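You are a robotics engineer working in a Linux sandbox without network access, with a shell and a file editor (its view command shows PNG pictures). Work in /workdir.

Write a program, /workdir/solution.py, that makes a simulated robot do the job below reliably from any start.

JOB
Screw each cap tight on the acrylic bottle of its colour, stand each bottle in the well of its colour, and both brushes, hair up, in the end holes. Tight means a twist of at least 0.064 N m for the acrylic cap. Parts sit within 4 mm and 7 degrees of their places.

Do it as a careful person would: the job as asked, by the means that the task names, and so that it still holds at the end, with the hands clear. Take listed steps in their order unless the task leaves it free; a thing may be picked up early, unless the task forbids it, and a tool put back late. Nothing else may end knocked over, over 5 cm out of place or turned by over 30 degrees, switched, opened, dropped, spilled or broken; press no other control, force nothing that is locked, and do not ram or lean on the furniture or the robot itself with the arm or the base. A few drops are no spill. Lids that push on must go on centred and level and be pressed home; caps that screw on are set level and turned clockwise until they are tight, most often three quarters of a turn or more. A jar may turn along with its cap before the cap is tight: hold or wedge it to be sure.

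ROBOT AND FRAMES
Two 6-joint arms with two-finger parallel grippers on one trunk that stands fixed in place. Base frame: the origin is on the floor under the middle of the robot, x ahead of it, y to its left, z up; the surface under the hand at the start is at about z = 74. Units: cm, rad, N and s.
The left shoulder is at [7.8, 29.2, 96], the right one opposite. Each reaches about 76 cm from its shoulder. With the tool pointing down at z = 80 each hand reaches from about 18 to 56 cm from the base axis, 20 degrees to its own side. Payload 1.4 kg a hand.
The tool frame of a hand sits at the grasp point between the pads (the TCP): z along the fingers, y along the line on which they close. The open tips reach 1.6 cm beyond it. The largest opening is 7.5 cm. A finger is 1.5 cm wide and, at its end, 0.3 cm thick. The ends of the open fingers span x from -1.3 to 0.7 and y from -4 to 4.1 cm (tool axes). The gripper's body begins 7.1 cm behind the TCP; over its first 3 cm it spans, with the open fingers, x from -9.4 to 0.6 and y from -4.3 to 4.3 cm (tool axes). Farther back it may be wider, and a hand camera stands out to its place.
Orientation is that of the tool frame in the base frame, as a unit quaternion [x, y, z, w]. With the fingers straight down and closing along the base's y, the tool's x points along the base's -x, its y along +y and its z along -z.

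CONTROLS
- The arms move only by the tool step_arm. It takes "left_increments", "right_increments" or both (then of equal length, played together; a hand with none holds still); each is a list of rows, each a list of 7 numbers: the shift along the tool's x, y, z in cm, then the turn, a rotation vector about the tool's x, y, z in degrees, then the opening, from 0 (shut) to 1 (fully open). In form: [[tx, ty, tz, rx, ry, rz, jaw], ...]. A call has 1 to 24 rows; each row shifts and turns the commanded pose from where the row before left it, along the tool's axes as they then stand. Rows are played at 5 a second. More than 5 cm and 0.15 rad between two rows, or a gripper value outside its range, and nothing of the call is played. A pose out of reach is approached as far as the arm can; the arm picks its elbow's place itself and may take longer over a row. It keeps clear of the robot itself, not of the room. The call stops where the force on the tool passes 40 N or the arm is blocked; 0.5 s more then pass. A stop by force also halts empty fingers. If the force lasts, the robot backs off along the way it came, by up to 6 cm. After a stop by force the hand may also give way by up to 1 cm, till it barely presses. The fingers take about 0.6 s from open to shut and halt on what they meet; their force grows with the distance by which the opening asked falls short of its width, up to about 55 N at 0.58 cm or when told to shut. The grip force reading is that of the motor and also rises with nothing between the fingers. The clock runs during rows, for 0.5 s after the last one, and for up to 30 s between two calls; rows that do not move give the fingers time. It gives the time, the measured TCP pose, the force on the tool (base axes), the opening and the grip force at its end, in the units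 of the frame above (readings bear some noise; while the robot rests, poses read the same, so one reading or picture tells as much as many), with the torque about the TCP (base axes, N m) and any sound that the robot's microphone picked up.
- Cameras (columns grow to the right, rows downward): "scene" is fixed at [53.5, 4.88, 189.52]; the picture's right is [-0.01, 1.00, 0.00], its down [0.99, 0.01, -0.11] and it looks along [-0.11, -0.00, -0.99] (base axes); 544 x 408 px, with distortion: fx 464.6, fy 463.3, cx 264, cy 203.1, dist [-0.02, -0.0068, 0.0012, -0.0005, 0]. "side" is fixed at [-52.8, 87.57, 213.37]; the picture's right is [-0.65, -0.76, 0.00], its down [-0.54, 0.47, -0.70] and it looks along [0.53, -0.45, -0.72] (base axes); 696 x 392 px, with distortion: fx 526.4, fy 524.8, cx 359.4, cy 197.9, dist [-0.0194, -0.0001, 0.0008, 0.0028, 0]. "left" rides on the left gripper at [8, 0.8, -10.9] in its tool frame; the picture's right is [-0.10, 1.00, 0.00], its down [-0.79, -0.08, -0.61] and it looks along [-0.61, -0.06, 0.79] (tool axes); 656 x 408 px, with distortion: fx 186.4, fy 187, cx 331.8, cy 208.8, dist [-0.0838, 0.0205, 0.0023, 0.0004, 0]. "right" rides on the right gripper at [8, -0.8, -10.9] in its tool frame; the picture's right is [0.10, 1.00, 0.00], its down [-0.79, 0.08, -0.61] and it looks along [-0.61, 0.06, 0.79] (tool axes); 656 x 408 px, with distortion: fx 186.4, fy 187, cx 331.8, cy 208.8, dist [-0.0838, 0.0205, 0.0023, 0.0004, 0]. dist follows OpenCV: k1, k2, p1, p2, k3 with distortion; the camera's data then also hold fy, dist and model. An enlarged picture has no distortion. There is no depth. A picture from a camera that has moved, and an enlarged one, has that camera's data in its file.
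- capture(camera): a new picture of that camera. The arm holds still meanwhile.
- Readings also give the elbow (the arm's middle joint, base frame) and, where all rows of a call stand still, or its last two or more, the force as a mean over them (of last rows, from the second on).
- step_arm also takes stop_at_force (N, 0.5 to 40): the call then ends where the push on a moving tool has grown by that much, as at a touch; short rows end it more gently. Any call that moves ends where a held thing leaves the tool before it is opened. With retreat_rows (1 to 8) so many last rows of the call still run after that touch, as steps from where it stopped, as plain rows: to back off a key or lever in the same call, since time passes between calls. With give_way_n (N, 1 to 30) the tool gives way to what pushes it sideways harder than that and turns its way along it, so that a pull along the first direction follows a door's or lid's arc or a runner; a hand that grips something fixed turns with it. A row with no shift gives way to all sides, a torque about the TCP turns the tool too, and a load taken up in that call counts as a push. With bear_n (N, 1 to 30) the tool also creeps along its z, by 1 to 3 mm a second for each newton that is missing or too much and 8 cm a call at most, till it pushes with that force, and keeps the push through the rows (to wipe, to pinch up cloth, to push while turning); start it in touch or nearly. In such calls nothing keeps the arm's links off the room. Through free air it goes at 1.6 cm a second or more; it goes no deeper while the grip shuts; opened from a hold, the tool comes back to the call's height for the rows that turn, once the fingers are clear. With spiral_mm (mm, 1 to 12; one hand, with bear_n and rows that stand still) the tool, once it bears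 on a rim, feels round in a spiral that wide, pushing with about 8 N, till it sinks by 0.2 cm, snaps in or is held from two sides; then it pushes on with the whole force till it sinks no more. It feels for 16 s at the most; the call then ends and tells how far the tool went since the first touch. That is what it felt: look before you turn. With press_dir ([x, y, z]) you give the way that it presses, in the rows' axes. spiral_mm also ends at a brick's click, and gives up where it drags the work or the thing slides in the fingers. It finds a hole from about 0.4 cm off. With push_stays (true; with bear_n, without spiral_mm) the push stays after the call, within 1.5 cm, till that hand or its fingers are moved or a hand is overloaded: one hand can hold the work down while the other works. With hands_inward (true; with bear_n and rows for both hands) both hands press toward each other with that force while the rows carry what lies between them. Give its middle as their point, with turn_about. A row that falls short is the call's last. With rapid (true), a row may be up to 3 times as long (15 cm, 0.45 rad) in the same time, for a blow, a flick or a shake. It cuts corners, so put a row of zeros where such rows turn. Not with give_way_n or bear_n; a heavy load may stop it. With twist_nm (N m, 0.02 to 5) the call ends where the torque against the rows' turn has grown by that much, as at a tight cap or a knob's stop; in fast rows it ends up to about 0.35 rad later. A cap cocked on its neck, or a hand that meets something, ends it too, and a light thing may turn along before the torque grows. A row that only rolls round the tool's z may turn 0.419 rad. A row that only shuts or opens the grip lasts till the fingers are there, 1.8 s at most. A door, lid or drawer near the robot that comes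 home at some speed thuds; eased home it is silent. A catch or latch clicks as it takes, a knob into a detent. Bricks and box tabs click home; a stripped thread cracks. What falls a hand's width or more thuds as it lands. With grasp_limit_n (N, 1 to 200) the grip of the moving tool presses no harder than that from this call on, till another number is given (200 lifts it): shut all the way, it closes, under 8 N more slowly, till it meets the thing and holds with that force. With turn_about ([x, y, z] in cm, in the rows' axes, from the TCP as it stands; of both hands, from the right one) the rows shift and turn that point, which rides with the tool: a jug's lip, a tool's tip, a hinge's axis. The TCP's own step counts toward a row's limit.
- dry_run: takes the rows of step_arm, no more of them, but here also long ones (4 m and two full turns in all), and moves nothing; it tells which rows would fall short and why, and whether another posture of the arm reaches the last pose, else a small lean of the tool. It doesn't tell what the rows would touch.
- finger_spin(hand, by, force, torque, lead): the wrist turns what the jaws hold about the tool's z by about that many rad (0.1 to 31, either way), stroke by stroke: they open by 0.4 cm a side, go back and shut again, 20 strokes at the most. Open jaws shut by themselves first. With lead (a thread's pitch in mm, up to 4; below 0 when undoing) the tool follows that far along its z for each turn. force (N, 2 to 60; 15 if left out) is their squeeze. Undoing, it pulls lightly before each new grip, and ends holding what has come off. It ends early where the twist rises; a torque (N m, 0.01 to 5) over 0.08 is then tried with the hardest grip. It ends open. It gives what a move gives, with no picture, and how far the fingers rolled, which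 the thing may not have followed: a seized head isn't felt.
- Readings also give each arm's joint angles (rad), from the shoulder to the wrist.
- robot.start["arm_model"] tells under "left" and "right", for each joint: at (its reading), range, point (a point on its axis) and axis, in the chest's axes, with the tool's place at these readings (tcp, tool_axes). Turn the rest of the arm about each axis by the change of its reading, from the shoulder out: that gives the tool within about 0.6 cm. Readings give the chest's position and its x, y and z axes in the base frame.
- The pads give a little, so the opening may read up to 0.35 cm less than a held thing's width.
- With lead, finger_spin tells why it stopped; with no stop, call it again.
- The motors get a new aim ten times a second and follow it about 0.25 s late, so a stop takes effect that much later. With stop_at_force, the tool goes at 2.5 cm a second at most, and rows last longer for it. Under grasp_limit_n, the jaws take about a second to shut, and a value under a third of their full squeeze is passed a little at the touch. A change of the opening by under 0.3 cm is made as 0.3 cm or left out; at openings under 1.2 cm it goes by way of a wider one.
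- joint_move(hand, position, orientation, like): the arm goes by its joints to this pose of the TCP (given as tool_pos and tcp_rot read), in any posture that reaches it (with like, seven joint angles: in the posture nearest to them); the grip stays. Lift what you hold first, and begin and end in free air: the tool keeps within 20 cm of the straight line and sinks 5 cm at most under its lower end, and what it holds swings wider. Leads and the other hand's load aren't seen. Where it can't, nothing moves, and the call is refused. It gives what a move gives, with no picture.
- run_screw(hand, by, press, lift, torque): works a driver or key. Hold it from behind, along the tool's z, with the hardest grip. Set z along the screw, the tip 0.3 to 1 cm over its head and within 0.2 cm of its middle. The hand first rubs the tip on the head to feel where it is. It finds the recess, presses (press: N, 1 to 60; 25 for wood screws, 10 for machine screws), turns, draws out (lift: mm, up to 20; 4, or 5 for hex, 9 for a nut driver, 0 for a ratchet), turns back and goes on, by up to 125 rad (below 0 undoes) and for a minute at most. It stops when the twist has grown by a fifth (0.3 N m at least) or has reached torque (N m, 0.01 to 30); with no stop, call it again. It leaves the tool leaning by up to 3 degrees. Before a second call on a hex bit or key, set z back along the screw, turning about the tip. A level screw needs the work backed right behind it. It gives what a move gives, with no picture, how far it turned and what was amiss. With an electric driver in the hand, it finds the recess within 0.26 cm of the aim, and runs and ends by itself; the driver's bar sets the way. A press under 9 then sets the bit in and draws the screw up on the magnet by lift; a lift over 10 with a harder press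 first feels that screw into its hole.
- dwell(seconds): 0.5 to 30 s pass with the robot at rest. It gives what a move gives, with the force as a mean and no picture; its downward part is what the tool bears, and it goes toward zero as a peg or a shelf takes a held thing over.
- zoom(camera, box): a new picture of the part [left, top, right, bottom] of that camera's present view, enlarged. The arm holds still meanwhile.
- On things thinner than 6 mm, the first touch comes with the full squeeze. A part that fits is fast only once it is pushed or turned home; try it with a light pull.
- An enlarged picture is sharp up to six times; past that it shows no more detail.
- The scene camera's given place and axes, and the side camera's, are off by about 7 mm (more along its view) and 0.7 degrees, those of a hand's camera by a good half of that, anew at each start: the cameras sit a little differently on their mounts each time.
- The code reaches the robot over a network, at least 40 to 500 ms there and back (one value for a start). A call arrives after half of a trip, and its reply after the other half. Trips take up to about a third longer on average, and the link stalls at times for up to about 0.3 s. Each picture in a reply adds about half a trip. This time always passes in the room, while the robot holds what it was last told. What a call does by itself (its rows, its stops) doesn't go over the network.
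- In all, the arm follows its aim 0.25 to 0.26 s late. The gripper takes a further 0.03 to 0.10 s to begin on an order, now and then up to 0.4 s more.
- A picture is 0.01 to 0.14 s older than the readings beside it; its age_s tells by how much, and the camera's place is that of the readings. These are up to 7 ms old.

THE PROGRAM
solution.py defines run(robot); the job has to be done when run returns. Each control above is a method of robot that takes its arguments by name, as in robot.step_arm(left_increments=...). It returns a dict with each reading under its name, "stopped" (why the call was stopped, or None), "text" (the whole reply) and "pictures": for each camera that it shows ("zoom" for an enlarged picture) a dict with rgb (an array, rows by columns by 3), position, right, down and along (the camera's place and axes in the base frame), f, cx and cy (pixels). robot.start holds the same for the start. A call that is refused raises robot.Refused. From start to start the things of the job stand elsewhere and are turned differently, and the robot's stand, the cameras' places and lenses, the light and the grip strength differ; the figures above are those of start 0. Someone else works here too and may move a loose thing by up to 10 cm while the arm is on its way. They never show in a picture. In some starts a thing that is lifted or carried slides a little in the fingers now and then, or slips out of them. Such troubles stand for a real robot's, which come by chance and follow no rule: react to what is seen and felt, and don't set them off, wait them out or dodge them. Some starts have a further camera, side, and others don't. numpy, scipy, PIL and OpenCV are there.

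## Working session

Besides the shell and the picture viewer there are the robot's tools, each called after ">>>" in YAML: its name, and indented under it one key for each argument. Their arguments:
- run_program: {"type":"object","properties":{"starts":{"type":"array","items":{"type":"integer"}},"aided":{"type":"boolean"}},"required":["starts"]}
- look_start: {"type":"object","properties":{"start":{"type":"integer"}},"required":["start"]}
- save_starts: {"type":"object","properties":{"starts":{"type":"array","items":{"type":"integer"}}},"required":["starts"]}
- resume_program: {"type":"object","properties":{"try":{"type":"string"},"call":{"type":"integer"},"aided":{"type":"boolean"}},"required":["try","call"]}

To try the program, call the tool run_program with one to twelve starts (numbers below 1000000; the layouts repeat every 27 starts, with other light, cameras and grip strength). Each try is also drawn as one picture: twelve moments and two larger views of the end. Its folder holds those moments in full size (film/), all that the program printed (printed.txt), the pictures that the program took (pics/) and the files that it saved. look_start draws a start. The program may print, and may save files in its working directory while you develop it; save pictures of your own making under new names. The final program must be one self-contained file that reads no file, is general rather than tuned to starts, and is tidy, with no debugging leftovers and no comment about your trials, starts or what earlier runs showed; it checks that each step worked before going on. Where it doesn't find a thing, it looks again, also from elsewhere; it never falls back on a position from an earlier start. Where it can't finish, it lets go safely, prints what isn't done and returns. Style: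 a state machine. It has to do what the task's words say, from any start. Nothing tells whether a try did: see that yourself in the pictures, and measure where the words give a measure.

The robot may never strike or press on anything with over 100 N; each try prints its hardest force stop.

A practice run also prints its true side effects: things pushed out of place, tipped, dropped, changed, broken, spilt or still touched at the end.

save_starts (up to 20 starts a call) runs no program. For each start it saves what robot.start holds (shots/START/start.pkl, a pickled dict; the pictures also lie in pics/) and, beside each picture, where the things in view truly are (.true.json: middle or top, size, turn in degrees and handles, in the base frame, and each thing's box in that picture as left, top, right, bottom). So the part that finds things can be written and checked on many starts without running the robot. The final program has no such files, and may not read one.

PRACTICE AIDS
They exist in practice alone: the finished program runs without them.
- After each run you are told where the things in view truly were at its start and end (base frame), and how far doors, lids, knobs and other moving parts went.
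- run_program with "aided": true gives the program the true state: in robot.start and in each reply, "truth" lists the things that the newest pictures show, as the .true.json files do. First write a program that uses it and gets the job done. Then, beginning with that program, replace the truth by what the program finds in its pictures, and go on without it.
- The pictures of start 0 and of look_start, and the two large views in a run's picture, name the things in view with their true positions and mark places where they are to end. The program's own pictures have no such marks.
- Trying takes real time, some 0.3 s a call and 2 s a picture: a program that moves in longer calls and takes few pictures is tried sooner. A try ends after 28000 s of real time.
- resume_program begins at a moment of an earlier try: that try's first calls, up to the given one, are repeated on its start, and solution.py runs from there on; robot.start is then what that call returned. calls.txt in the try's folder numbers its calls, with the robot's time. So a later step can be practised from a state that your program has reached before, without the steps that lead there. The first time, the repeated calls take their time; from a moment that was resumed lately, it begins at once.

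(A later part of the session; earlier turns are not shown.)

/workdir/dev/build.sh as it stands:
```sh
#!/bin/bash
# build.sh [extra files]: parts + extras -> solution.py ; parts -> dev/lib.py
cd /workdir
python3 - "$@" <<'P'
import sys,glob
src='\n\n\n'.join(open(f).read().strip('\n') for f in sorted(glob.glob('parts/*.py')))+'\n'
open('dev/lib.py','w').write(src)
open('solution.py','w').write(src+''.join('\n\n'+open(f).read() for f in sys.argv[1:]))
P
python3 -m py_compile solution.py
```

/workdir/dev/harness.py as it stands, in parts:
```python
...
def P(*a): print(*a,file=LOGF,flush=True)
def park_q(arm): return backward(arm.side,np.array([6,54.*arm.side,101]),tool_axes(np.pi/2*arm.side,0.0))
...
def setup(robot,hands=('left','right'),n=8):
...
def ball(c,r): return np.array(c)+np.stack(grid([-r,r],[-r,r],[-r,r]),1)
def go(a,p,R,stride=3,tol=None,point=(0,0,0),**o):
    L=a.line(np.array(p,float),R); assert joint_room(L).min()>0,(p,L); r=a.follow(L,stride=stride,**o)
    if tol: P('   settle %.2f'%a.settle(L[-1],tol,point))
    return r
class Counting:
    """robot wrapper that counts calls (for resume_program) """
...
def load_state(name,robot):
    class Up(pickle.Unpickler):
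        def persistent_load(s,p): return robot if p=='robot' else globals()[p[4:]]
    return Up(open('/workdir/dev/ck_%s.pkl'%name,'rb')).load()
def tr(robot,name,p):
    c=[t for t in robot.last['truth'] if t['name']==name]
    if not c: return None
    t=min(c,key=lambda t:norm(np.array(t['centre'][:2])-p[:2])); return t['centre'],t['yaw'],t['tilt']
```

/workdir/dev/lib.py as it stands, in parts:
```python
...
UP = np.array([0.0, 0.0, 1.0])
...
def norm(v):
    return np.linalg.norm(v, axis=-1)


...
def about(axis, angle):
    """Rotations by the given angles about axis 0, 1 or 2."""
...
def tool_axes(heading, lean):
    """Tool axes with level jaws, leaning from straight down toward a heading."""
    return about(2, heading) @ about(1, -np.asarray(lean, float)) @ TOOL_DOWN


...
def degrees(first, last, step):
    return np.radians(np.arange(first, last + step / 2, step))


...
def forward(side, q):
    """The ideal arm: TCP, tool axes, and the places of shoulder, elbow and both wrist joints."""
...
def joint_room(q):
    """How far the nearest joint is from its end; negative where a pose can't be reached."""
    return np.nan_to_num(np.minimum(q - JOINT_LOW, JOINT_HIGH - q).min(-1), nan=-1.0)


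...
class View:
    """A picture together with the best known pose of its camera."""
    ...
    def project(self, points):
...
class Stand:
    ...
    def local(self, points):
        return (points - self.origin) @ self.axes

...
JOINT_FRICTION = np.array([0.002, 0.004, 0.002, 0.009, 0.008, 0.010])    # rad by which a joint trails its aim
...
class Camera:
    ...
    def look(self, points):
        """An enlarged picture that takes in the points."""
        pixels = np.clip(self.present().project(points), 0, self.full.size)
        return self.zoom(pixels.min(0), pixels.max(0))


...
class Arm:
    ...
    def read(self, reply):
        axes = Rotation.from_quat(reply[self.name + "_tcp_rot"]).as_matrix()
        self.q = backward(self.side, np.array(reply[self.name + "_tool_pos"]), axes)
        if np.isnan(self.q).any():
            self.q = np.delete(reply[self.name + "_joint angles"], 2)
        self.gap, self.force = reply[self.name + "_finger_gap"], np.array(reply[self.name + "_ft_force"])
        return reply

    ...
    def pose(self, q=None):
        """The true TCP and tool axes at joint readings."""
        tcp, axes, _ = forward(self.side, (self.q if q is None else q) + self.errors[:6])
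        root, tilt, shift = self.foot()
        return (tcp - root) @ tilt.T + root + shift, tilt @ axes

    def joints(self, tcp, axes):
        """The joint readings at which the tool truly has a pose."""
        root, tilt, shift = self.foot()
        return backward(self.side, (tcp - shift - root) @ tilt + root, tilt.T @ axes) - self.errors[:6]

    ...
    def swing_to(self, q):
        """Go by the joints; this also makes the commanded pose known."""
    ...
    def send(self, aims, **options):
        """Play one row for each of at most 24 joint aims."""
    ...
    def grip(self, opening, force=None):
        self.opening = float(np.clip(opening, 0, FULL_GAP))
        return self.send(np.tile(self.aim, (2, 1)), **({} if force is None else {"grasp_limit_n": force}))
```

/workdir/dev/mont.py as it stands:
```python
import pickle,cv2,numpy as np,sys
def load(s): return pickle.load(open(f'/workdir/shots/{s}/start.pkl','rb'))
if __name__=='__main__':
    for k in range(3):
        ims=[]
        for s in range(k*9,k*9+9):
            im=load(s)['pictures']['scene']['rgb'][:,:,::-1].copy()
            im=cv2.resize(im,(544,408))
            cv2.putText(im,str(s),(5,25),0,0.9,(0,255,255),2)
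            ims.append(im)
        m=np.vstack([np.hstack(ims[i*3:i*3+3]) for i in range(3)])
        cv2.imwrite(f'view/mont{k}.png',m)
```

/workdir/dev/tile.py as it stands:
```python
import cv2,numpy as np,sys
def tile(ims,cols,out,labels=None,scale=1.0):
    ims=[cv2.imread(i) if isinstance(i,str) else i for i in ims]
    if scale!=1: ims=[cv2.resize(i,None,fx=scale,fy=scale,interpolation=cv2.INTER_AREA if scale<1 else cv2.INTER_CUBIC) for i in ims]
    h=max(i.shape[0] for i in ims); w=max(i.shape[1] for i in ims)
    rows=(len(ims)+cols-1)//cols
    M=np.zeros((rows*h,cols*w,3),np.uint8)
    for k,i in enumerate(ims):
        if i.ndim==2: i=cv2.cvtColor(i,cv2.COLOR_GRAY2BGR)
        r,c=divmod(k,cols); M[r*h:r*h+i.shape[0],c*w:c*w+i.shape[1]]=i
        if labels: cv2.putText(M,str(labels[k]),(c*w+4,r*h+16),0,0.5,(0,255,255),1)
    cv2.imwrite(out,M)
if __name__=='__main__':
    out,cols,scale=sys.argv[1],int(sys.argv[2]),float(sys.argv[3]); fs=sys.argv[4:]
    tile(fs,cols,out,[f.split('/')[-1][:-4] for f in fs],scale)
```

>>> resume_program:
  try: "010_start6"
  call: 75
  aided: true

```text
start 6: the program ran to its end; ended at 408 s after 199 calls; force stops 0; side effects: none; picture: runs/013_start6/film.png
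truly, at the start (base frame, cm): acrylic bottle middle [27.0, -5.4, 79.0], turned -63.0 degrees; acrylic bottle middle [31.7, 55.2, 75.7], turned 175.0 degrees; acrylic bottle middle [31.5, -12.6, 79.0], turned -87.0 degrees; acrylic bottle middle [32.6, 34.3, 79.0], turned 108.0 degrees; acrylic bottle middle [48.9, 15.6, 79.0], turned 77.0 degrees; shader brush middle [21.0, 8.3, 76.3], turned -1.0 degrees; shader brush middle [25.8, 8.3, 76.3], turned -1.0 degrees; acrylic cap middle [20.6, 40.0, 75.6], turned -118.0 degrees; acrylic cap middle [17.3, -7.5, 75.6], turned -109.0 degrees; acrylic cap middle [39.4, 39.6, 75.6], turned -145.0 degrees; acrylic cap middle [31.0, -17.3, 75.6], turned 104.0 degrees; acrylic cap middle [24.3, -21.1, 75.6], turned -56.0 degrees; paint stand middle [37.6, 8.0, 77.9], turned -90.0 degrees; painting board middle [33.0, 8.0, 75.1], turned -90.0 degrees; paint stand leaflet middle [67.9, 11.7, 87.3], turned -82.0 degrees
truly, at the end (base frame, cm): acrylic bottle middle [27.4, -1.6, 79.0], turned 66.0 degrees; acrylic bottle middle [31.7, 55.2, 75.7], turned 175.0 degrees; acrylic bottle middle [31.5, -12.6, 79.0], turned -87.0 degrees; acrylic bottle middle [32.6, 34.3, 79.0], turned 108.0 degrees; acrylic bottle middle [48.9, 15.6, 79.0], turned 77.0 degrees; shader brush middle [21.0, 8.3, 76.3], turned -1.0 degrees; shader brush middle [25.8, 11.6, 76.3], turned 3.0 degrees; acrylic cap middle [27.4, -1.6, 83.4], turned 12.0 degrees; acrylic cap middle [17.3, -7.5, 75.6], turned -109.0 degrees; acrylic cap middle [39.4, 39.6, 75.6], turned -145.0 degrees; acrylic cap middle [31.0, -17.3, 75.6], turned 104.0 degrees; acrylic cap middle [24.3, -21.1, 75.6], turned -56.0 degrees; painting board middle [33.0, 8.0, 75.1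], turned -90.0 degrees; paint stand middle [37.6, 8.0, 77.9], turned -90.0 degrees; paint stand leaflet middle [67.9, 11.7, 87.3], turned -82.0 degrees
```

```bash
cd /workdir; cat runs/013_start6/log.txt | sed 's/None //g;s/, / /g;s/  */ /g' | cut -c1-270
```

```text
 settle 0.06
off 0.35 tilt 0.00 [27.14 -5.37 85.12] roll 87 8.6 -0.05 [] cap [27.2 -5.3 84.3] -116.0 6 bot [26.9 -5.4 79.0] -63.0 1 REL -53.0 [ -2. -5. 1. 8. -14. 2.]
 lifted [26.96 -5.39 86.25] roll 88 -1.8 -0.07 [] cap [27.0 -5.2 85.3] -116.0 5 bot [27.0 -5.4 79.0] -63.0 0 REL -53.0 
 settle 0.05
off 0.25 tilt 0.00 [27.25 -5.32 84.81] roll 87 4.9 -0.01 [] cap [27.2 -5.3 84.0] -117.0 2 bot [27.1 -5.4 79.0] -63.0 2 REL -54.0 [-1. 0. 3. -2. 0. -1.]
 lifted [27.12 -5.32 86.06] roll 88 -4.1 0.02 [] cap [27.2 -5.1 85.1] -116.0 2 bot [27.0 -5.1 80.1] -62.0 2 REL -54.0 
 settle 0.03
off 0.18 tilt 0.00 [27.14 -5.06 84.81] roll 87 3.8 0.0 [] cap [27.1 -5.1 84.0] -117.0 1 bot [27.0 -5.1 79.0] -63.0 1 REL -54.0 [ 0. -1. 5. -4. -0. -2.]
 lifted [26.96 -4.93 86. ] roll 87 -3.6 -0.02 [] cap [27.0 -4.8 85.1] -116.0 1 bot [26.9 -4.8 80.1] -62.0 1 REL -54.0 
 settle 0.03
off 0.12 tilt 0.00 [27.01 -4.63 84.78] roll 87 5.4 0.01 [] cap [26.9 -4.7 84.0] -117.0 1 bot [26.9 -4.7 79.0] -63.0 1 REL -54.0 [-3. -0. 5. -1. -1. -1.]
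 lifted [26.9 -4.66 86.05] roll 87 -4.5 0.0 [] cap [26.9 -4.5 85.2] -117.0 1 bot [26.8 -4.4 80.2] -63.0 1 REL -54.0 
 settle 0.06
off 0.00 tilt 0.10 [26.8 -4.25 84.82] roll 88 8.5 -0.01 [] cap [26.8 -4.2 84.1] -117.0 5 bot [26.8 -3.8 79.1] -63.0 5 REL -54.0 [-2. -3. 9. -5. 0. -2.]
 lifted [26.87 -3.65 86.16] roll 87 -0.8 0.02 [] cap [26.8 -3.7 85.2] -117.0 0 bot [26.8 -3.7 80.3] -63.0 0 REL -54.0 
 settle 0.03
press [26.6 -3.5 84.4] roll 86 19.7 -0.01 [] cap [26.7 -3.5 84.0] -117.0 0 bot [26.7 -3.5 79.0] -63.0 0 REL -54.0 [-0. 11. 5. -0. -3. 0.]
turn 0 0 [26.61 -3.58 84.12] roll 42 17.8 0.04 [] cap [26.7 -3.5 83.9] -165.0 0 bot [26.7 -3.5 79.0] -63.0 0 REL -102.0 [-3. 17. 5. -3. -8. 18.]
turn 0 1 [26.55 -3.65 84.07] roll -1 18.4 0.09 [] cap [26.7 -3.4 83.9] 147.0 0 bot [26.7 -3.5 79.0] -64.0 0 REL -149.0 [ 0. 14. 8. -10. -5. 23.]
turn 0 2 [26.54 -3.65 84. ] roll -45 17.1 0.06 [] cap [26.7 -3.4 83.8] 99.0 0 bot [26.7 -3.4 79.0] -64.0 0 REL -197.0 [ -1. 12. 11. -16. -11. 17.]
turn 0 3 [26.55 -3.49 83.94] roll -90 17.0 0.08 [] cap [26.8 -3.5 83.8] 51.0 1 bot [26.7 -3.4 79.0] -65.0 0 REL -244.0 [ -1. 13. 11. -13. -10. 19.]
open [26.75 -3.58 84.65] roll -91 17.0 0.08 [] cap [26.7 -3.5 83.8] 51.0 0 bot [26.7 -3.5 79.0] -65.0 0 REL -244.0 
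 settle 0.01
regrip [26.81 -3.6 84.9 ] roll 87 -0.1 0.0 [] cap [26.8 -3.6 84.0] 51.0 1 bot [26.8 -3.7 79.2] -65.0 1 REL -244.0 
press [26.73 -3.28 84.37] roll 86 21.6 0.01 [] cap [26.9 -3.5 83.8] 51.0 0 bot [26.9 -3.5 79.0] -65.0 0 REL -244.0 [ -3. 7. 10. -11. 2. 2.]
turn 1 0 [26.74 -3.54 84.37] roll 42 22.6 0.04 [] cap [26.8 -3.5 83.8] 4.0 0 bot [26.9 -3.5 79.0] -65.0 0 REL -291.0 [ -2. 9. 5. -11. -0. 19.]
turn 1 1 [26.62 -3.54 84.27] roll -2 21.3 0.08 [] cap [26.8 -3.4 83.7] -44.0 1 bot [26.8 -3.4 79.0] -66.0 1 REL -338.0 [ -1. 11. 5. -11. -3. 16.]
turn 1 2 [26.67 -3.58 84.28] roll -45 21.3 0.02 [] cap [26.8 -3.4 83.7] -92.0 0 bot [26.8 -3.4 79.0] -66.0 0 REL -386.0 [ -1. 10. 2. -12. -4. 15.]
turn 1 3 [26.6 -3.33 84.18] roll -90 21.9 0.06 [] cap [26.9 -3.4 83.6] -140.0 0 bot [26.9 -3.4 79.0] -67.0 0 REL -433.0 [ -2. 8. 10. -12. -5. 11.]
open [26.81 -3.48 84.67] roll -92 21.9 0.06 [] cap [26.8 -3.3 83.7] -140.0 0 bot [26.8 -3.3 79.0] -67.0 0 REL -433.0 
 settle 0.06
regrip [26.81 -3.35 84.85] roll 86 0.5 -0.07 [] cap [26.8 -3.3 83.7] -140.0 0 bot [26.8 -3.3 79.0] -67.0 0 REL -433.0 
press [26.66 -3.16 84.13] roll 86 20.9 0.02 [] cap [26.8 -3.3 83.6] -139.0 0 bot [26.8 -3.3 79.0] -66.0 0 REL -433.0 [ -1. 9. 17. -19. -4. 4.]
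turn 2 0 [26.7 -3.3 84.05] roll 42 17.9 0.08 [] cap [26.8 -3.2 83.6] 174.0 0 bot [26.8 -3.3 79.0] -67.0 0 REL -479.0 [ -2. 14. 10. -16. -6. 19.]
turn 2 1 [26.67 -3.38 84.01] roll -2 16.9 0.07 [] cap [26.8 -3.2 83.6] 126.0 1 bot [26.8 -3.2 79.0] -67.0 1 REL -527.0 [ -2. 15. 6. -15. -9. 16.]
turn 2 2 [26.59 -3.33 83.91] roll -45 16.6 0.07 [] cap [26.8 -3.2 83.5] 79.0 1 bot [26.8 -3.2 79.0] -68.0 0 REL -573.0 [ 0. 11. 15. -24. -8. 17.]
turn 2 3 [26.61 -3.21 83.82] roll -91 17.4 0.03 [] cap [26.8 -3.2 83.5] 32.0 0 bot [26.8 -3.2 79.0] -68.0 0 REL -620.0 [ 0. 13. 16. -24. -8. 13.]
open [26.8 -3.35 84.47] roll -92 17.4 0.03 [] cap [26.8 -3.2 83.5] 31.0 0 bot [26.8 -3.2 79.0] -69.0 0 REL -620.0 
 settle 0.05
regrip [26.9 -3.15 84.77] roll 86 0.3 0.0 [] cap [26.8 -3.2 83.5] 31.0 0 bot [26.8 -3.2 79.0] -69.0 0 REL -620.0 
press [26.75 -2.99 84.36] roll 86 22.6 0.03 [] cap [26.8 -3.2 83.5] 31.0 0 bot [26.8 -3.2 79.0] -69.0 0 REL -620.0 [-4. 8. 5. -2. -4. 2.]
turn 3 0 [26.62 -3.02 84.24] roll 42 24.9 0.08 [0.06 0.1 0.07 0.06] cap [26.7 -3.1 83.5] -17.0 1 bot [26.7 -3.1 79.0] -70.0 1 REL -667.0 [-3. 8. 10. -3. -6. 22.]
turn 3 1 [26.68 -3.22 84.33] roll -2 24.1 0.1 [0.09 0.07 0.02 0.1] cap [26.7 -3.0 83.4] -65.0 1 bot [26.7 -3.0 79.0] -71.0 1 REL -714.0 [-2. 13. -6. 3. -9. 12.]
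turn 3 2 [26.61 -3.11 84.23] roll -45 23.5 0.14 [0.05 0.03 0.08 0.08] cap [26.8 -3.0 83.4] -112.0 1 bot [26.7 -3.0 79.0] -73.0 1 REL -759.0 [ 1. 10. 1. -2. 1. 25.]
turn 3 3 [26.75 -2.55 84.24] roll -90 22.3 0.14 [0.05 0.06 0.02 0.02] cap [27.3 -2.5 83.4] -159.0 2 bot [27.2 -2.4 79.0] -112.0 1 REL -767.0 [-1. 6. 9. 4. 12. 33.]
open [26.87 -2.95 84.63] roll -91 22.3 0.14 [] cap [27.2 -2.3 83.4] -160.0 0 bot [27.2 -2.3 79.0] -113.0 0 REL -767.0 
 settle 0.08
regrip [27.16 -2.31 84.72] roll 84 0.7 0.02 [] cap [27.1 -2.3 83.4] -160.0 0 bot [27.1 -2.3 79.0] -113.0 0 REL -767.0 
press [26.97 -2.03 84.19] roll 84 24.4 0.0 [] cap [27.1 -2.3 83.4] -159.0 0 bot [27.1 -2.3 79.0] -112.0 0 REL -767.0 [ -4. 6. 15. -10. -10. -6.]
turn 4 0 [26.77 -2.45 84.29] roll 41 23.0 0.18 [0.09 0.05 0.09 0.05] cap [26.7 -2.4 83.4] 154.0 1 bot [26.7 -2.4 79.0] -152.0 1 REL -774.0 [ -1. 8. 8. -3. -22. 36.]
turn 4 1 [26.18 -1.9 84.32] roll -2 22.3 0.18 [0.12 0.09 0.05 0.05] cap [26.1 -1.6 83.4] 106.0 1 bot [26.0 -1.6 79.0] 160.0 1 REL -774.0 [ 0. 8. 9. 22. -28. 37.]
turn 4 2 [26.23 -1.02 84.34] roll -45 24.6 0.2 [0.07 0.1 0.06 0.03] cap [26.4 -0.6 83.4] 59.0 2 bot [26.3 -0.5 79.0] 113.0 2 REL -774.0 [ 2. 6. 10. 44. -3. 41.]
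turn 4 3 [26.93 -0.43 84.29] roll -91 25.3 0.15 [0.05 0.08 0.07 0.1] cap [27.5 -0.2 83.4] 12.0 3 bot [27.4 0.0 79.0] 66.0 3 REL -774.0 [-2. 2. 18. 43. 31. 30.]
open [27.27 -1.99 84.6 ] roll -92 25.3 0.15 [] cap [27.4 -1.6 83.4] 12.0 0 bot [27.4 -1.6 79.0] 66.0 0 REL -774.0 
 settle 0.06
regrip [27.44 -1.57 84.62] roll 84 0.0 -0.01 [] cap [27.3 -1.6 83.4] 12.0 0 bot [27.4 -1.6 79.0] 66.0 0 REL -774.0 
up [27.25 -1.4 89.91] roll 83 -2.9 0.04 [] cap [27.4 -1.6 83.4] 12.0 0 bot [27.4 -1.6 79.0] 66.0 0 REL -774.0 
```

```bash
cd /workdir
cat > dev/exp9.py <<'E'
C=1/np.array([300,300,300,23,23,23.])
def jac(side,q):
    t,a,_=forward(side,q+np.vstack([np.zeros(6),1e-5*np.eye(6)])); return (t[1:]-t[0]).T/1e-5/100
def run(robot):
    robot=Counting(robot,75)
    arms,stand=load_state('s6above',robot)
    a=arms['left']; b=arms['right']; h='left'
    bot=np.array([27,-5.4,74.6]); D=[]; last=[None]
    def state(tag,r=None,q=None,n=0):
        a.camera.look(ball(a.pose()[0]+[0,0,-3],4.5))
        c,bo=tr(robot,'acrylic cap',a.pose()[0]),tr(robot,'acrylic bottle',a.pose()[0])
        rel=(c[1]-bo[1]); 
        if last[0] is not None: rel=last[0]+(rel-last[0]+240)%360-240
        last[0]=rel
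        P(tag,a.pose()[0],'roll %.0f'%np.degrees(a.q[5]),r['left_ft_force'][2],r['left_moment'][2],r['left_finger_gap'],(r['stopped'] or '')[:200],r.get('sound'),'cap',*c,'bot',*bo,'REL',rel)
        return np.array(bo[0])
    hd=np.arctan2(bot[1]-30,bot[0]-6); R=tool_axes(hd+1.7,0)
    def push(z,r0,r1,F,n,dz=0,**o):
        q=a.joints(np.array([*bot[:2],z])+np.linspace(0,dz,n+1)[:,None]*UP,tool_axes(hd+np.linspace(r0,r1,n+1),0))
        aims=np.array([x+C*(jac(1,x).T@[0,0,-F]) for x in q])
        aims[1:]+=JOINT_FRICTION*np.clip(np.diff(q,axis=0)/.005,-1,1)
        return a.send(aims[1:],**o),q[-1]
    go(a,[*bot[:2],85.0],R,stride=.5,tol=.05)
    z=84.9; a.grip(0,200)
    ts=[.05,.05,.05,.05,.064,.064,.08,.08,.09,.1,.12]
    for stroke,t in enumerate(ts):
        r,q=push(z,1.7,1.7,26,3); state('press',r,q)
        r,q=push(z,1.7,-1.6 if stroke<4 else 1.0,26,24 if stroke<4 else 14,dz=-.16 if stroke<4 else 0,twist_nm=t); state('turn %d tw %.3f'%(stroke,t),r,q)
        if r['stopped']: a.opening=3.8; a.send(np.tile(a.aim,(2,1))); a.swing_to(a.q)
        else: push(z,-1.6,-1.6,0,2); a.grip(3.8)
        bot[:2]=state('open',r)[:2]
        z=84.9-min(stroke+1,4)*.15
        if stroke<4: go(a,[*bot[:2],z+.1],tool_axes(hd,0))
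        go(a,[*bot[:2],z+.1],R,tol=.06); r=a.grip(0,200); state('regrip',r)
        z=a.pose()[0][2]
    a.grip(4.5); r=go(a,[*bot[:2],90],R); state('up',r)
E
dev/build.sh dev/harness.py dev/exp9.py
cat > dev/t_bar.py <<'E'
import sys,pickle; sys.path.insert(0,'dev')
from lib import *
from mont import load
from tile import tile
ims=[]
for s,c in ((0,'side'),(5,'scene'),(1,'scene'),(6,'scene'),(4,'scene'),(8,'scene')):
    v=View(load(s)['pictures'][c]); im=cv2.resize(v.rgb[:,:,::-1],None,fx=1.3,fy=1.3); im=cv2.convertScaleAbs(im,alpha=1.8)
    x0,x1,y,z=[float(a) for a in sys.argv[1:5]]
    p=v.project(np.array([[x0,-y,z],[x1,-y,z],[x1,y,z],[x0,y,z]]))*1.3
    cv2.polylines(im,[p.astype(np.int32)],True,(0,255,0),1); ims.append(im)
tile(ims,2,'view/a.png')
E
python3 dev/t_bar.py -14 12 40 89
```

```text
(no output)
```

>>> resume_program:
  try: "010_start6"
  call: 75
  aided: true

```text
start 6: the program ran to its end; ended at 333 s after 145 calls; force stops 0; side effects: none; picture: runs/014_start6/film.png
truly, at the start (base frame, cm): acrylic bottle middle [27.0, -5.4, 79.0], turned -63.0 degrees; acrylic bottle middle [31.7, 55.2, 75.7], turned 175.0 degrees; acrylic bottle middle [31.5, -12.6, 79.0], turned -87.0 degrees; acrylic bottle middle [32.6, 34.3, 79.0], turned 108.0 degrees; acrylic bottle middle [48.9, 15.6, 79.0], turned 77.0 degrees; shader brush middle [21.0, 8.3, 76.3], turned -1.0 degrees; shader brush middle [25.8, 8.3, 76.3], turned -1.0 degrees; acrylic cap middle [20.6, 40.0, 75.6], turned -118.0 degrees; acrylic cap middle [17.3, -7.5, 75.6], turned -109.0 degrees; acrylic cap middle [39.4, 39.6, 75.6], turned -145.0 degrees; acrylic cap middle [31.0, -17.3, 75.6], turned 104.0 degrees; acrylic cap middle [24.3, -21.1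, 75.6], turned -56.0 degrees; paint stand middle [37.6, 8.0, 77.9], turned -90.0 degrees; painting board middle [33.0, 8.0, 75.1], turned -90.0 degrees; paint stand leaflet middle [67.9, 11.7, 87.3], turned -82.0 degrees
truly, at the end (base frame, cm): acrylic bottle middle [26.9, -5.3, 79.0], turned -76.0 degrees; acrylic bottle middle [31.7, 55.2, 75.7], turned 175.0 degrees; acrylic bottle middle [31.5, -12.6, 79.0], turned -87.0 degrees; acrylic bottle middle [32.6, 34.3, 79.0], turned 108.0 degrees; acrylic bottle middle [48.9, 15.6, 79.0], turned 77.0 degrees; shader brush middle [21.0, 8.3, 76.3], turned -1.0 degrees; shader brush middle [25.8, 8.3, 76.3], turned -1.0 degrees; acrylic cap middle [26.9, -5.3, 83.4], turned -129.0 degrees; acrylic cap middle [17.3, -7.5, 75.6], turned -109.0 degrees; acrylic cap middle [39.4, 39.6, 75.6], turned -145.0 degrees; acrylic cap middle [31.0, -17.3, 75.6], turned 104.0 degrees; acrylic cap middle [24.3, -21.1, 75.6], turned -56.0 degrees; painting board middle [33.0, 8.0, 75.1], turned -90.0 degrees; paint stand middle [37.6, 8.0, 77.9], turned -90.0 degrees; paint stand leaflet middle [67.9, 11.7, 87.3], turned -82.0 degrees
```

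```bash
cd /workdir; cat runs/014_start6/log.txt | grep -v settle | sed 's/None //g;s/, / /g;s/  */ /g' | cut -c1-370
```

```text
press [26.85 -5.16 84.49] roll 88 23.9 0.1 2.67 cap [27.0 -5.3 84.0] -115.0 1 bot [27.0 -5.3 79.0] -62.0 0 REL -53.0
turn 0 tw 0.050 [26.75 -5.15 84.3 ] roll -88 25.9 0.06 2.67 cap [27.0 -5.3 83.8] 56.0 1 bot [27.0 -5.3 79.0] -64.0 0 REL -240.0
open [27.12 -5.52 84.95] roll -89 25.9 0.06 2.67 cap [27.1 -5.4 83.8] 56.0 0 bot [27.1 -5.4 79.0] -64.0 0 REL -240.0
regrip [27.11 -5.39 84.86] roll 88 0.9 0.0 2.62 cap [27.0 -5.4 83.8] 56.0 0 bot [27.0 -5.4 79.0] -64.0 0 REL -240.0
press [26.89 -5.26 84.34] roll 88 23.5 0.08 2.62 cap [27.1 -5.5 83.8] 56.0 0 bot [27.1 -5.5 79.0] -64.0 0 REL -240.0
turn 1 tw 0.050 [26.87 -5.27 84.17] roll -88 23.0 0.03 2.65 cap [27.2 -5.4 83.7] -135.0 1 bot [27.1 -5.4 79.0] -65.0 1 REL -430.0
open [27.17 -5.46 84.7 ] roll -89 23.0 0.03 2.65 cap [27.0 -5.4 83.7] -135.0 0 bot [27.0 -5.4 79.0] -65.0 0 REL -430.0
regrip [27.07 -5.41 84.68] roll 88 0.6 -0.06 2.65 cap [27.1 -5.4 83.7] -134.0 0 bot [27.1 -5.4 79.0] -65.0 0 REL -429.0
press [26.87 -5.14 84.19] roll 88 23.9 -0.01 2.65 cap [27.1 -5.3 83.6] -134.0 0 bot [27.1 -5.3 79.0] -65.0 0 REL -429.0
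turn 2 tw 0.050 [26.85 -5.17 83.99] roll -88 24.2 0.06 2.65 cap [27.1 -5.3 83.5] 36.0 1 bot [27.1 -5.3 79.0] -66.0 1 REL -618.0
open [27.18 -5.36 84.5 ] roll -90 24.2 0.06 2.65 cap [27.1 -5.3 83.5] 37.0 0 bot [27.1 -5.3 79.0] -66.0 0 REL -617.0
regrip [27.12 -5.34 84.55] roll 88 -0.4 0.04 2.67 cap [27.1 -5.3 83.5] 36.0 0 bot [27.1 -5.3 79.0] -66.0 0 REL -618.0
press [26.94 -5.01 84.03] roll 87 24.3 0.0 2.67 cap [27.1 -5.3 83.5] 37.0 0 bot [27.1 -5.3 79.0] -66.0 0 REL -617.0
turn 3 tw 0.050 [26.96 -5.36 84.29] roll -58 4.0 -0.05 2.67 stopped in row 21 (left hand): the torque grew by the amount asked; the commanded pose is now the measured one cap [27.0 -5.1 83.4] -120.0 1 bot [27.0 -5.2 79.0] -69.0 1 REL -771.0
open [26.93 -5.25 84.18] roll -57 4.0 -0.05 2.67 stopped in row 21 (left hand): the torque grew by the amount asked; the commanded pose is now the measured one cap [27.0 -5.2 83.4] -120.0 0 bot [27.0 -5.2 79.0] -69.0 0 REL -771.0
regrip [27.07 -5.19 84.44] roll 88 -0.4 -0.05 2.67 cap [27.1 -5.1 83.4] -120.0 1 bot [27.2 -5.2 79.1] -68.0 1 REL -772.0
press [27.02 -4.98 83.91] roll 88 21.8 0.03 2.65 cap [27.2 -5.2 83.4] -120.0 0 bot [27.3 -5.2 79.0] -68.0 0 REL -772.0
turn 4 tw 0.064 [27.09 -5.21 84.2 ] roll 86 8.2 -0.14 2.65 stopped in row 3 (left hand): the torque grew by the amount asked; the commanded pose is now the measured one cap [27.2 -5.2 83.4] -121.0 0 bot [27.3 -5.2 79.0] -69.0 0 REL -772.0
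open [26.99 -5.09 84.08] roll 87 8.2 -0.14 2.65 stopped in row 3 (left hand): the torque grew by the amount asked; the commanded pose is now the measured one cap [27.3 -5.2 83.4] -121.0 0 bot [27.3 -5.2 79.0] -68.0 0 REL -773.0
regrip [27.31 -5.17 84.39] roll 88 0.2 -0.02 2.65 cap [27.2 -5.2 83.4] -121.0 0 bot [27.2 -5.2 79.0] -68.0 0 REL -773.0
press [27.09 -4.86 83.89] roll 87 23.4 0.05 2.65 cap [27.2 -5.2 83.4] -121.0 0 bot [27.2 -5.2 79.0] -68.0 0 REL -773.0
turn 5 tw 0.064 [27.25 -5.15 84.23] roll 85 8.2 -0.13 2.65 stopped in row 3 (left hand): the torque grew by the amount asked; the commanded pose is now the measured one cap [27.2 -5.2 83.4] -122.0 0 bot [27.2 -5.2 79.0] -70.0 0 REL -772.0
open [27.05 -4.89 84.05] roll 86 8.2 -0.13 2.65 stopped in row 3 (left hand): the torque grew by the amount asked; the commanded pose is now the measured one cap [27.2 -5.2 83.4] -122.0 0 bot [27.2 -5.2 79.0] -70.0 0 REL -772.0
regrip [27.15 -5.12 84.42] roll 88 -0.2 -0.1 2.65 cap [27.1 -5.1 83.4] -122.0 0 bot [27.1 -5.1 79.0] -70.0 0 REL -772.0
press [27.04 -4.93 83.95] roll 87 23.7 0.08 2.65 cap [27.1 -5.2 83.4] -122.0 0 bot [27.1 -5.2 79.0] -70.0 0 REL -772.0
turn 6 tw 0.080 [27.14 -5.19 84.26] roll 85 8.2 -0.09 2.65 stopped in row 3 (left hand): the torque grew by the amount asked; the commanded pose is now the measured one cap [27.1 -5.2 83.4] -124.0 0 bot [27.1 -5.2 79.0] -71.0 0 REL -773.0
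open [26.92 -5.02 84.11] roll 86 8.2 -0.09 2.65 stopped in row 3 (left hand): the torque grew by the amount asked; the commanded pose is now the measured one cap [27.1 -5.2 83.4] -124.0 0 bot [27.1 -5.2 79.0] -71.0 0 REL -773.0
regrip [27.05 -5.08 84.47] roll 88 -0.3 -0.06 2.65 cap [27.0 -5.1 83.4] -124.0 1 bot [27.0 -5.1 79.0] -71.0 1 REL -773.0
press [26.99 -4.9 84.02] roll 87 21.9 0.06 2.62 cap [27.0 -5.1 83.4] -124.0 0 bot [27.0 -5.1 79.0] -71.0 0 REL -773.0
turn 7 tw 0.080 [27.03 -5.13 84.32] roll 86 8.3 -0.11 2.62 stopped in row 3 (left hand): the torque grew by the amount asked; the commanded pose is now the measured one cap [27.0 -5.2 83.4] -125.0 0 bot [27.0 -5.2 79.0] -73.0 0 REL -772.0
open [26.98 -5.1 84.27] roll 86 8.3 -0.11 2.62 stopped in row 3 (left hand): the torque grew by the amount asked; the commanded pose is now the measured one cap [27.0 -5.2 83.4] -125.0 0 bot [27.0 -5.2 79.0] -73.0 0 REL -772.0
regrip [27.05 -5.19 84.46] roll 87 1.9 0.02 2.65 cap [27.0 -5.2 83.4] -125.0 0 bot [27.0 -5.2 79.0] -73.0 0 REL -772.0
press [26.84 -4.92 84.03] roll 87 24.3 0.03 2.65 cap [27.0 -5.2 83.4] -125.0 0 bot [27.0 -5.2 79.0] -73.0 0 REL -772.0
turn 8 tw 0.090 [26.94 -5.23 84.37] roll 85 9.2 -0.07 2.65 stopped in row 3 (left hand): the torque grew by the amount asked; the commanded pose is now the measured one cap [27.0 -5.2 83.4] -127.0 0 bot [27.0 -5.2 79.0] -74.0 0 REL -773.0
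open [26.74 -5.01 84.18] roll 86 9.2 -0.07 2.65 stopped in row 3 (left hand): the torque grew by the amount asked; the commanded pose is now the measured one cap [27.0 -5.2 83.4] -127.0 0 bot [27.0 -5.2 79.0] -74.0 0 REL -773.0
regrip [27.05 -5.24 84.4 ] roll 88 0.4 -0.05 2.62 cap [27.0 -5.2 83.4] -126.0 0 bot [27.0 -5.2 79.0] -74.0 0 REL -772.0
press [26.87 -4.91 83.91] roll 88 23.4 0.03 2.62 cap [27.0 -5.2 83.4] -126.0 0 bot [27.0 -5.2 79.0] -74.0 0 REL -772.0
turn 9 tw 0.100 [26.96 -5.17 84.22] roll 86 9.0 -0.1 2.62 stopped in row 3 (left hand): the torque grew by the amount asked; the commanded pose is now the measured one cap [27.0 -5.2 83.4] -128.0 0 bot [27.0 -5.2 79.0] -75.0 0 REL -773.0
open [26.88 -5.07 84.07] roll 87 9.0 -0.1 2.62 stopped in row 3 (left hand): the torque grew by the amount asked; the commanded pose is now the measured one cap [27.0 -5.2 83.4] -128.0 0 bot [27.0 -5.2 79.0] -75.0 0 REL -773.0
regrip [27.01 -5.16 84.37] roll 88 0.0 -0.03 2.62 cap [26.9 -5.2 83.4] -128.0 1 bot [26.9 -5.2 79.0] -75.0 0 REL -773.0
press [26.81 -4.97 83.87] roll 88 24.2 0.01 2.62 cap [26.9 -5.2 83.4] -127.0 0 bot [26.9 -5.2 79.0] -75.0 0 REL -772.0
turn 10 tw 0.120 [26.92 -5.22 84.2 ] roll 86 8.4 -0.12 2.62 stopped in row 3 (left hand): the torque grew by the amount asked; the commanded pose is now the measured one cap [27.0 -5.2 83.4] -129.0 0 bot [26.9 -5.2 79.0] -77.0 0 REL -772.0
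open [26.76 -5.01 84. ] roll 86 8.4 -0.12 2.62 stopped in row 3 (left hand): the torque grew by the amount asked; the commanded pose is now the measured one cap [26.9 -5.3 83.4] -129.0 0 bot [26.9 -5.3 79.0] -76.0 0 REL -773.0
regrip [26.91 -5.34 84.42] roll 88 0.3 -0.04 2.62 cap [27.0 -5.3 83.4] -129.0 0 bot [26.9 -5.3 79.0] -76.0 0 REL -773.0
up [26.94 -5.21 89.86] roll 87 -3.2 0.04 4.54 cap [26.9 -5.3 83.4] -129.0 0 bot [26.9 -5.3 79.0] -76.0 0 REL -773.0
```

View /workdir/view/a.png

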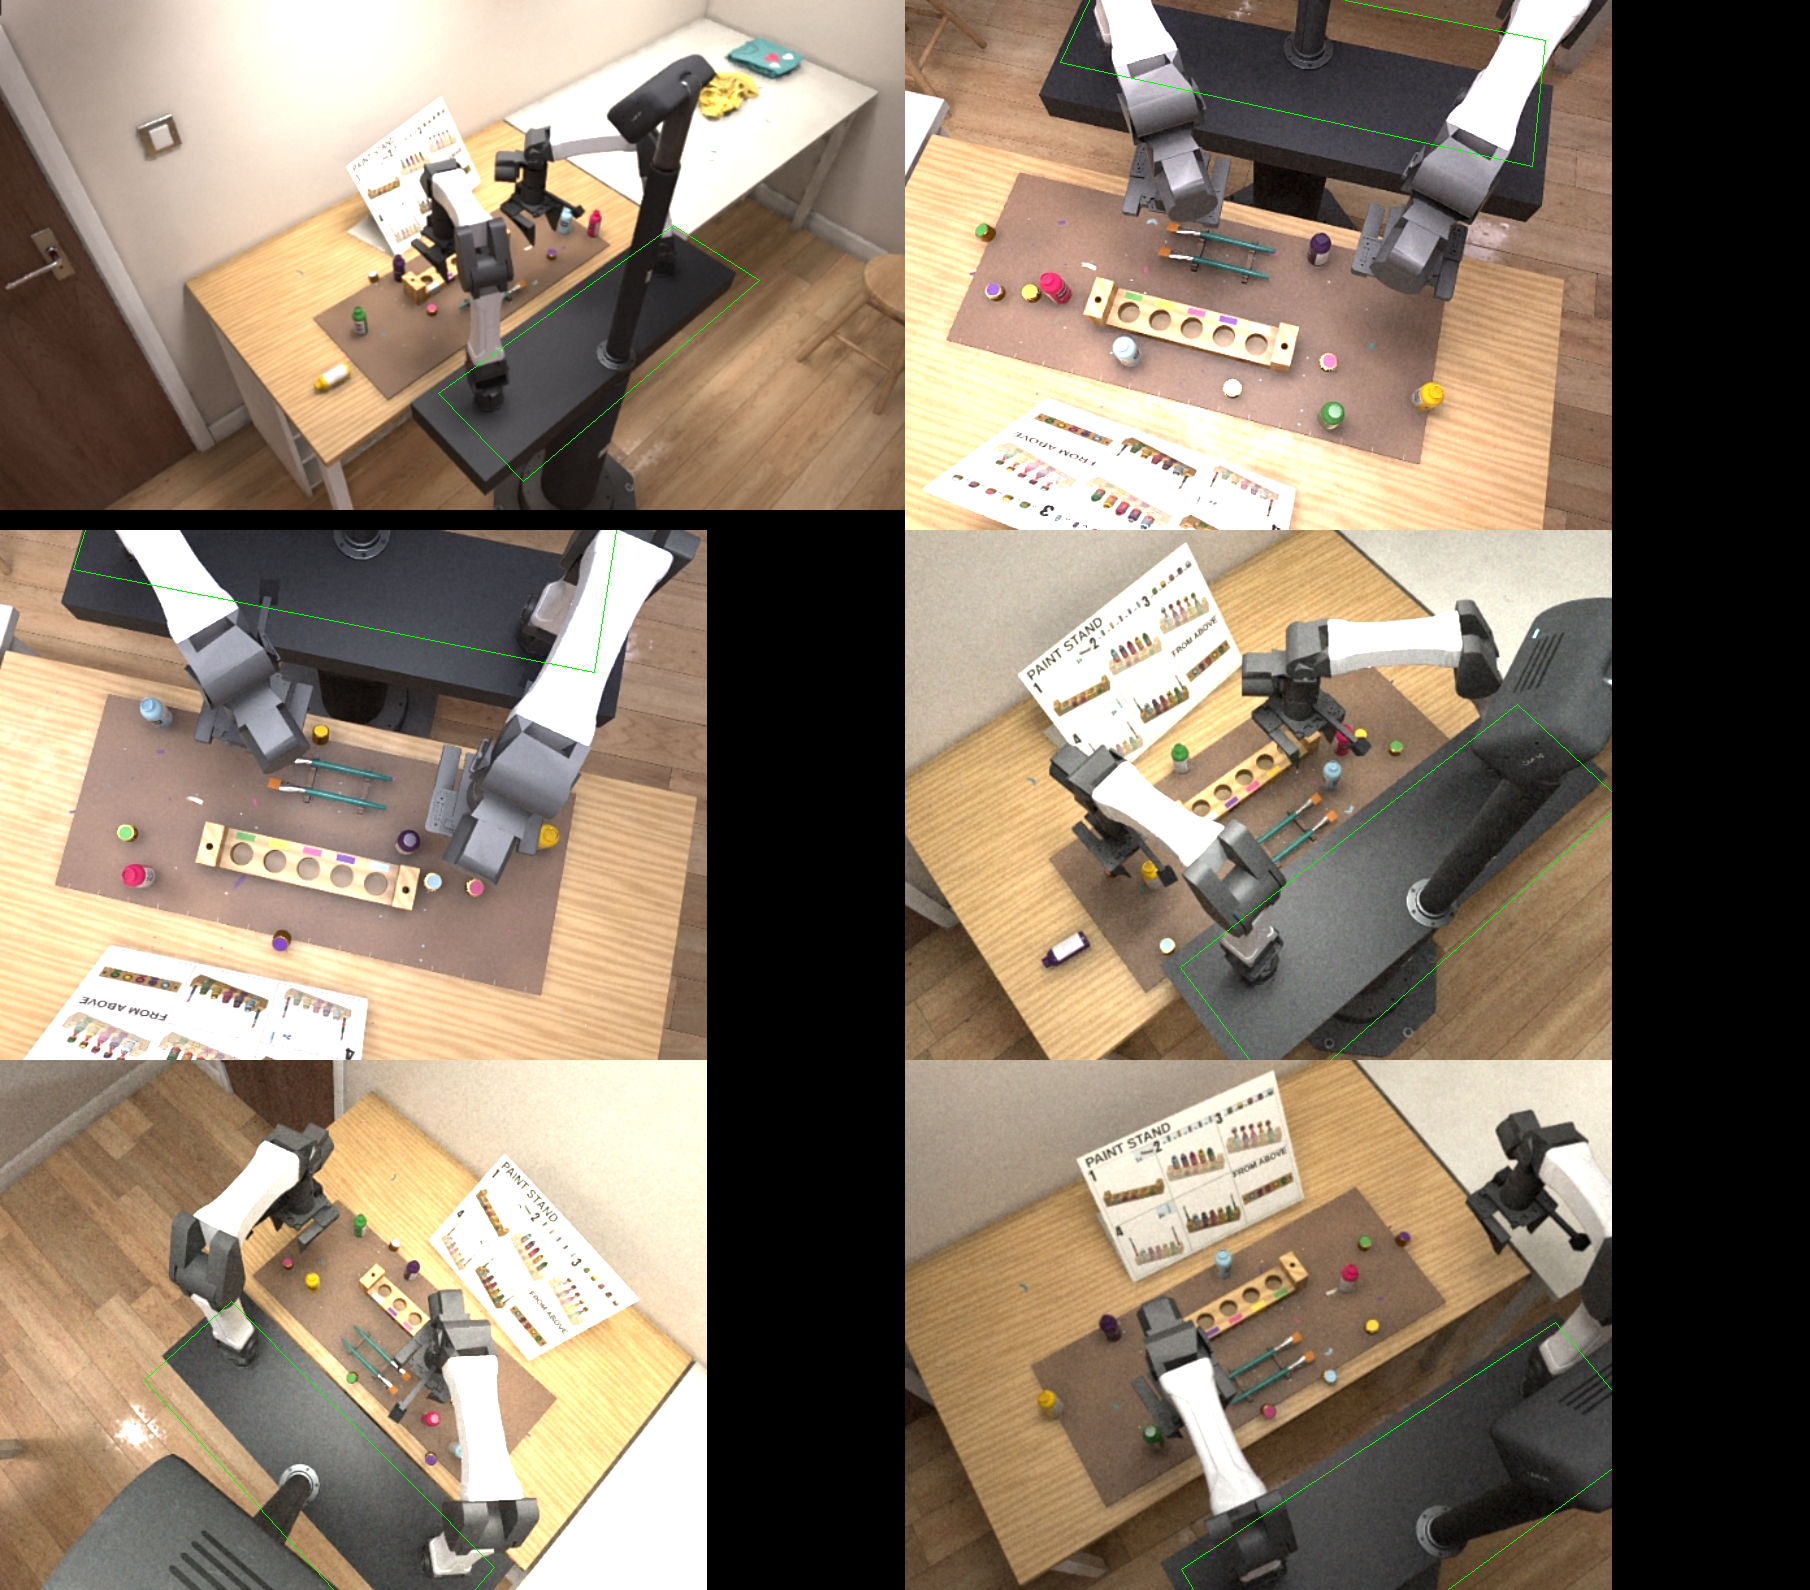

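```bash
cd /workdir
cat > dev/t_bar.py <<'E'
import sys,pickle; sys.path.insert(0,'dev')
from lib import *
from mont import load
np.set_printoptions(precision=1,suppress=True)
V={k:View(load(s)['pictures'][c]) for k,(s,c) in enumerate(((0,'side'),(5,'scene'),(1,'scene'),(6,'scene'),(4,'scene'),(8,'scene')))}
def tri(obs):
    r=least_squares(lambda p:np.concatenate([V[k].project(p)-(np.array(u)-[905*(k%2),530*(k//2)])/1.3 for k,u in obs]),[0,0,85.]); print(r.x,r.fun)
tri([(1,(1040,93)),(2,(63,601))])
tri([(0,(413,407)),(1,(1537,200)),(3,(1162,967)),(5,(1162,1562))])
tri([(0,(485,478)),(4,(163,1356))])
tri([(0,(618,355)),(1,(1308,52)),(3,(1430,905)),(4,(300,1482)),(5,(1442,1533))])
E
python3 dev/t_bar.py
```

```text
[ 15.  -44.   82.8] [ 2.3  0.8 -2.1 -0.4]
[15.2 42.9 84.1] [ 5.2 -2.6 -1.   1.3 -2.6  1.5 -1.4  1.3]
[-7.8 43.6 85.2] [ 2.2  0.5  0.4 -2.6]
[-5.5 -0.3 84.1] [ 3.9  1.8 -0.6 -2.3 -1.8  1.6 -0.5  1.3 -3.4 -4.1]
```

```bash
cd /workdir
cat > dev/exp10.py <<'E'
def run(robot):
    robot=Counting(robot)
    arms,stand,rng=setup(robot,('left','right'))
    T=robot.capture(camera='scene')['truth']; out=[]
    for a in arms.values(): a.views=None
    def close(t,n,dist,r):
        c=np.array(t['centre']); a=arms['left' if c[1]>0 else 'right']; N=3000
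        axes=tool_axes(rng.uniform(-3,3,N),rng.uniform(-.3,1.2,N))@about(0,rng.uniform(-.4,.4,N))
        look=axes@[-.25,0,.968]; cam=c-look*dist; tcp=cam-axes@a.camera.mount_place; q=a.joints(tcp,axes)
        good=(joint_room(q)>.1)&(tcp[:,2]>88)&(cam[:,2]>87)&(stand.local(tcp)[:,0]<9)&(cam[:,0]>20)&(tcp[:,0]>20)
        q,look=q[good],look[good]; ch=[np.argmin(look[:,2])]
        while len(ch)<n: ch.append(np.argmax(norm(look[:,None]-look[ch]).min(1)))
        for k in ch:
            a.swing_to(q[k]); a.read(robot.dwell(seconds=.5))
            v=a.camera.look(ball(c,r)); out.append((t,v))
        a.swing_to(park_q(a))
    for t in T:
        if t['name']=='acrylic bottle': close(t,3,22,4.5)
        if t['name']=='acrylic cap': close(t,2,24,2)
        if t['name']=='shader brush': close(t,3,25,8)
    pickle.dump(out,open('/workdir/dev/close0.pkl','wb'))
E
dev/build.sh dev/harness.py dev/exp10.py
```

```text
(no output)
```

>>> run_program:
  starts: [0]
  aided: true

```text
start 0: the program crashed; ended at 88 s after 83 calls; force stops 0; side effects: none; picture: runs/015_start0/film.png
truly, at the start (base frame, cm): acrylic bottle middle [39.0, -31.0, 79.0], turned 178.0 degrees; acrylic bottle middle [55.5, 17.2, 79.0], turned -157.0 degrees; acrylic bottle middle [32.7, -36.3, 79.0], turned 143.0 degrees; acrylic bottle middle [39.6, 49.9, 75.7], turned 176.0 degrees; acrylic bottle middle [47.3, 35.9, 79.0], turned 0.0 degrees; shader brush middle [31.0, 3.3, 76.3], turned -1.0 degrees; shader brush middle [35.8, 3.3, 76.3], turned -1.0 degrees; acrylic cap middle [60.1, 22.9, 75.5], turned 9.0 degrees; acrylic cap middle [34.0, -20.2, 75.6], turned 165.0 degrees; acrylic cap middle [40.3, 18.3, 75.6], turned 125.0 degrees; acrylic cap middle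 [49.6, -29.9, 75.6], turned 10.0 degrees; acrylic cap middle [54.3, -5.1, 75.6], turned -61.0 degrees; painting board middle [43.0, 3.0, 75.1], turned -90.0 degrees; paint stand middle [47.6, 3.0, 77.9], turned -90.0 degrees
truly, at the end (base frame, cm): acrylic bottle middle [39.0, -31.0, 79.0], turned 178.0 degrees; acrylic bottle middle [55.5, 17.2, 79.0], turned -157.0 degrees; acrylic bottle middle [32.7, -36.3, 79.0], turned 143.0 degrees; acrylic bottle middle [39.6, 49.9, 75.7], turned 176.0 degrees; acrylic bottle middle [47.3, 35.9, 79.0], turned 0.0 degrees; shader brush middle [31.0, 3.3, 76.3], turned -1.0 degrees; shader brush middle [35.8, 3.3, 76.3], turned -1.0 degrees; acrylic cap middle [60.1, 22.9, 75.5], turned 9.0 degrees; acrylic cap middle [34.0, -20.2, 75.6], turned 165.0 degrees; acrylic cap middle [40.3, 18.3, 75.6], turned 125.0 degrees; acrylic cap middle [49.6, -29.9, 75.6], turned 10.0 degrees; acrylic cap middle [54.3, -5.1, 75.6], turned -61.0 degrees
Traceback (most recent call last):
  File "solution.py", line 644, in run
    if t['name']=='acrylic bottle': close(t,3,22,4.5)
                                    ~~~~~^^^^^^^^^^^^
  File "solution.py", line 637, in close
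    q,look=q[good],look[good]; ch=[np.argmin(look[:,2])]
                                   ~~~~~~~~~^^^^^^^^^^^
ValueError: attempt to get argmin of an empty sequence
```

```bash
cd /workdir; sed -i 's/cam=c-look\*dist/cam=c-look*rng.uniform(dist,dist+8,(N,1))/; s/(tcp\[:,2\]>88)/(tcp[:,2]>87)/; s/        q,look=q\[good\],look\[good\]; ch/        if not good.any(): return\n        q,look=q[good],look[good]; ch/; s/^    T=robot.capture/    [setattr(a,"views",None) for a in arms.values()]; save_state("s0cal",robot,(arms,stand))\n    T=robot.capture/' dev/exp10.py; dev/build.sh dev/harness.py dev/exp10.py
```

```text
(no output)
```

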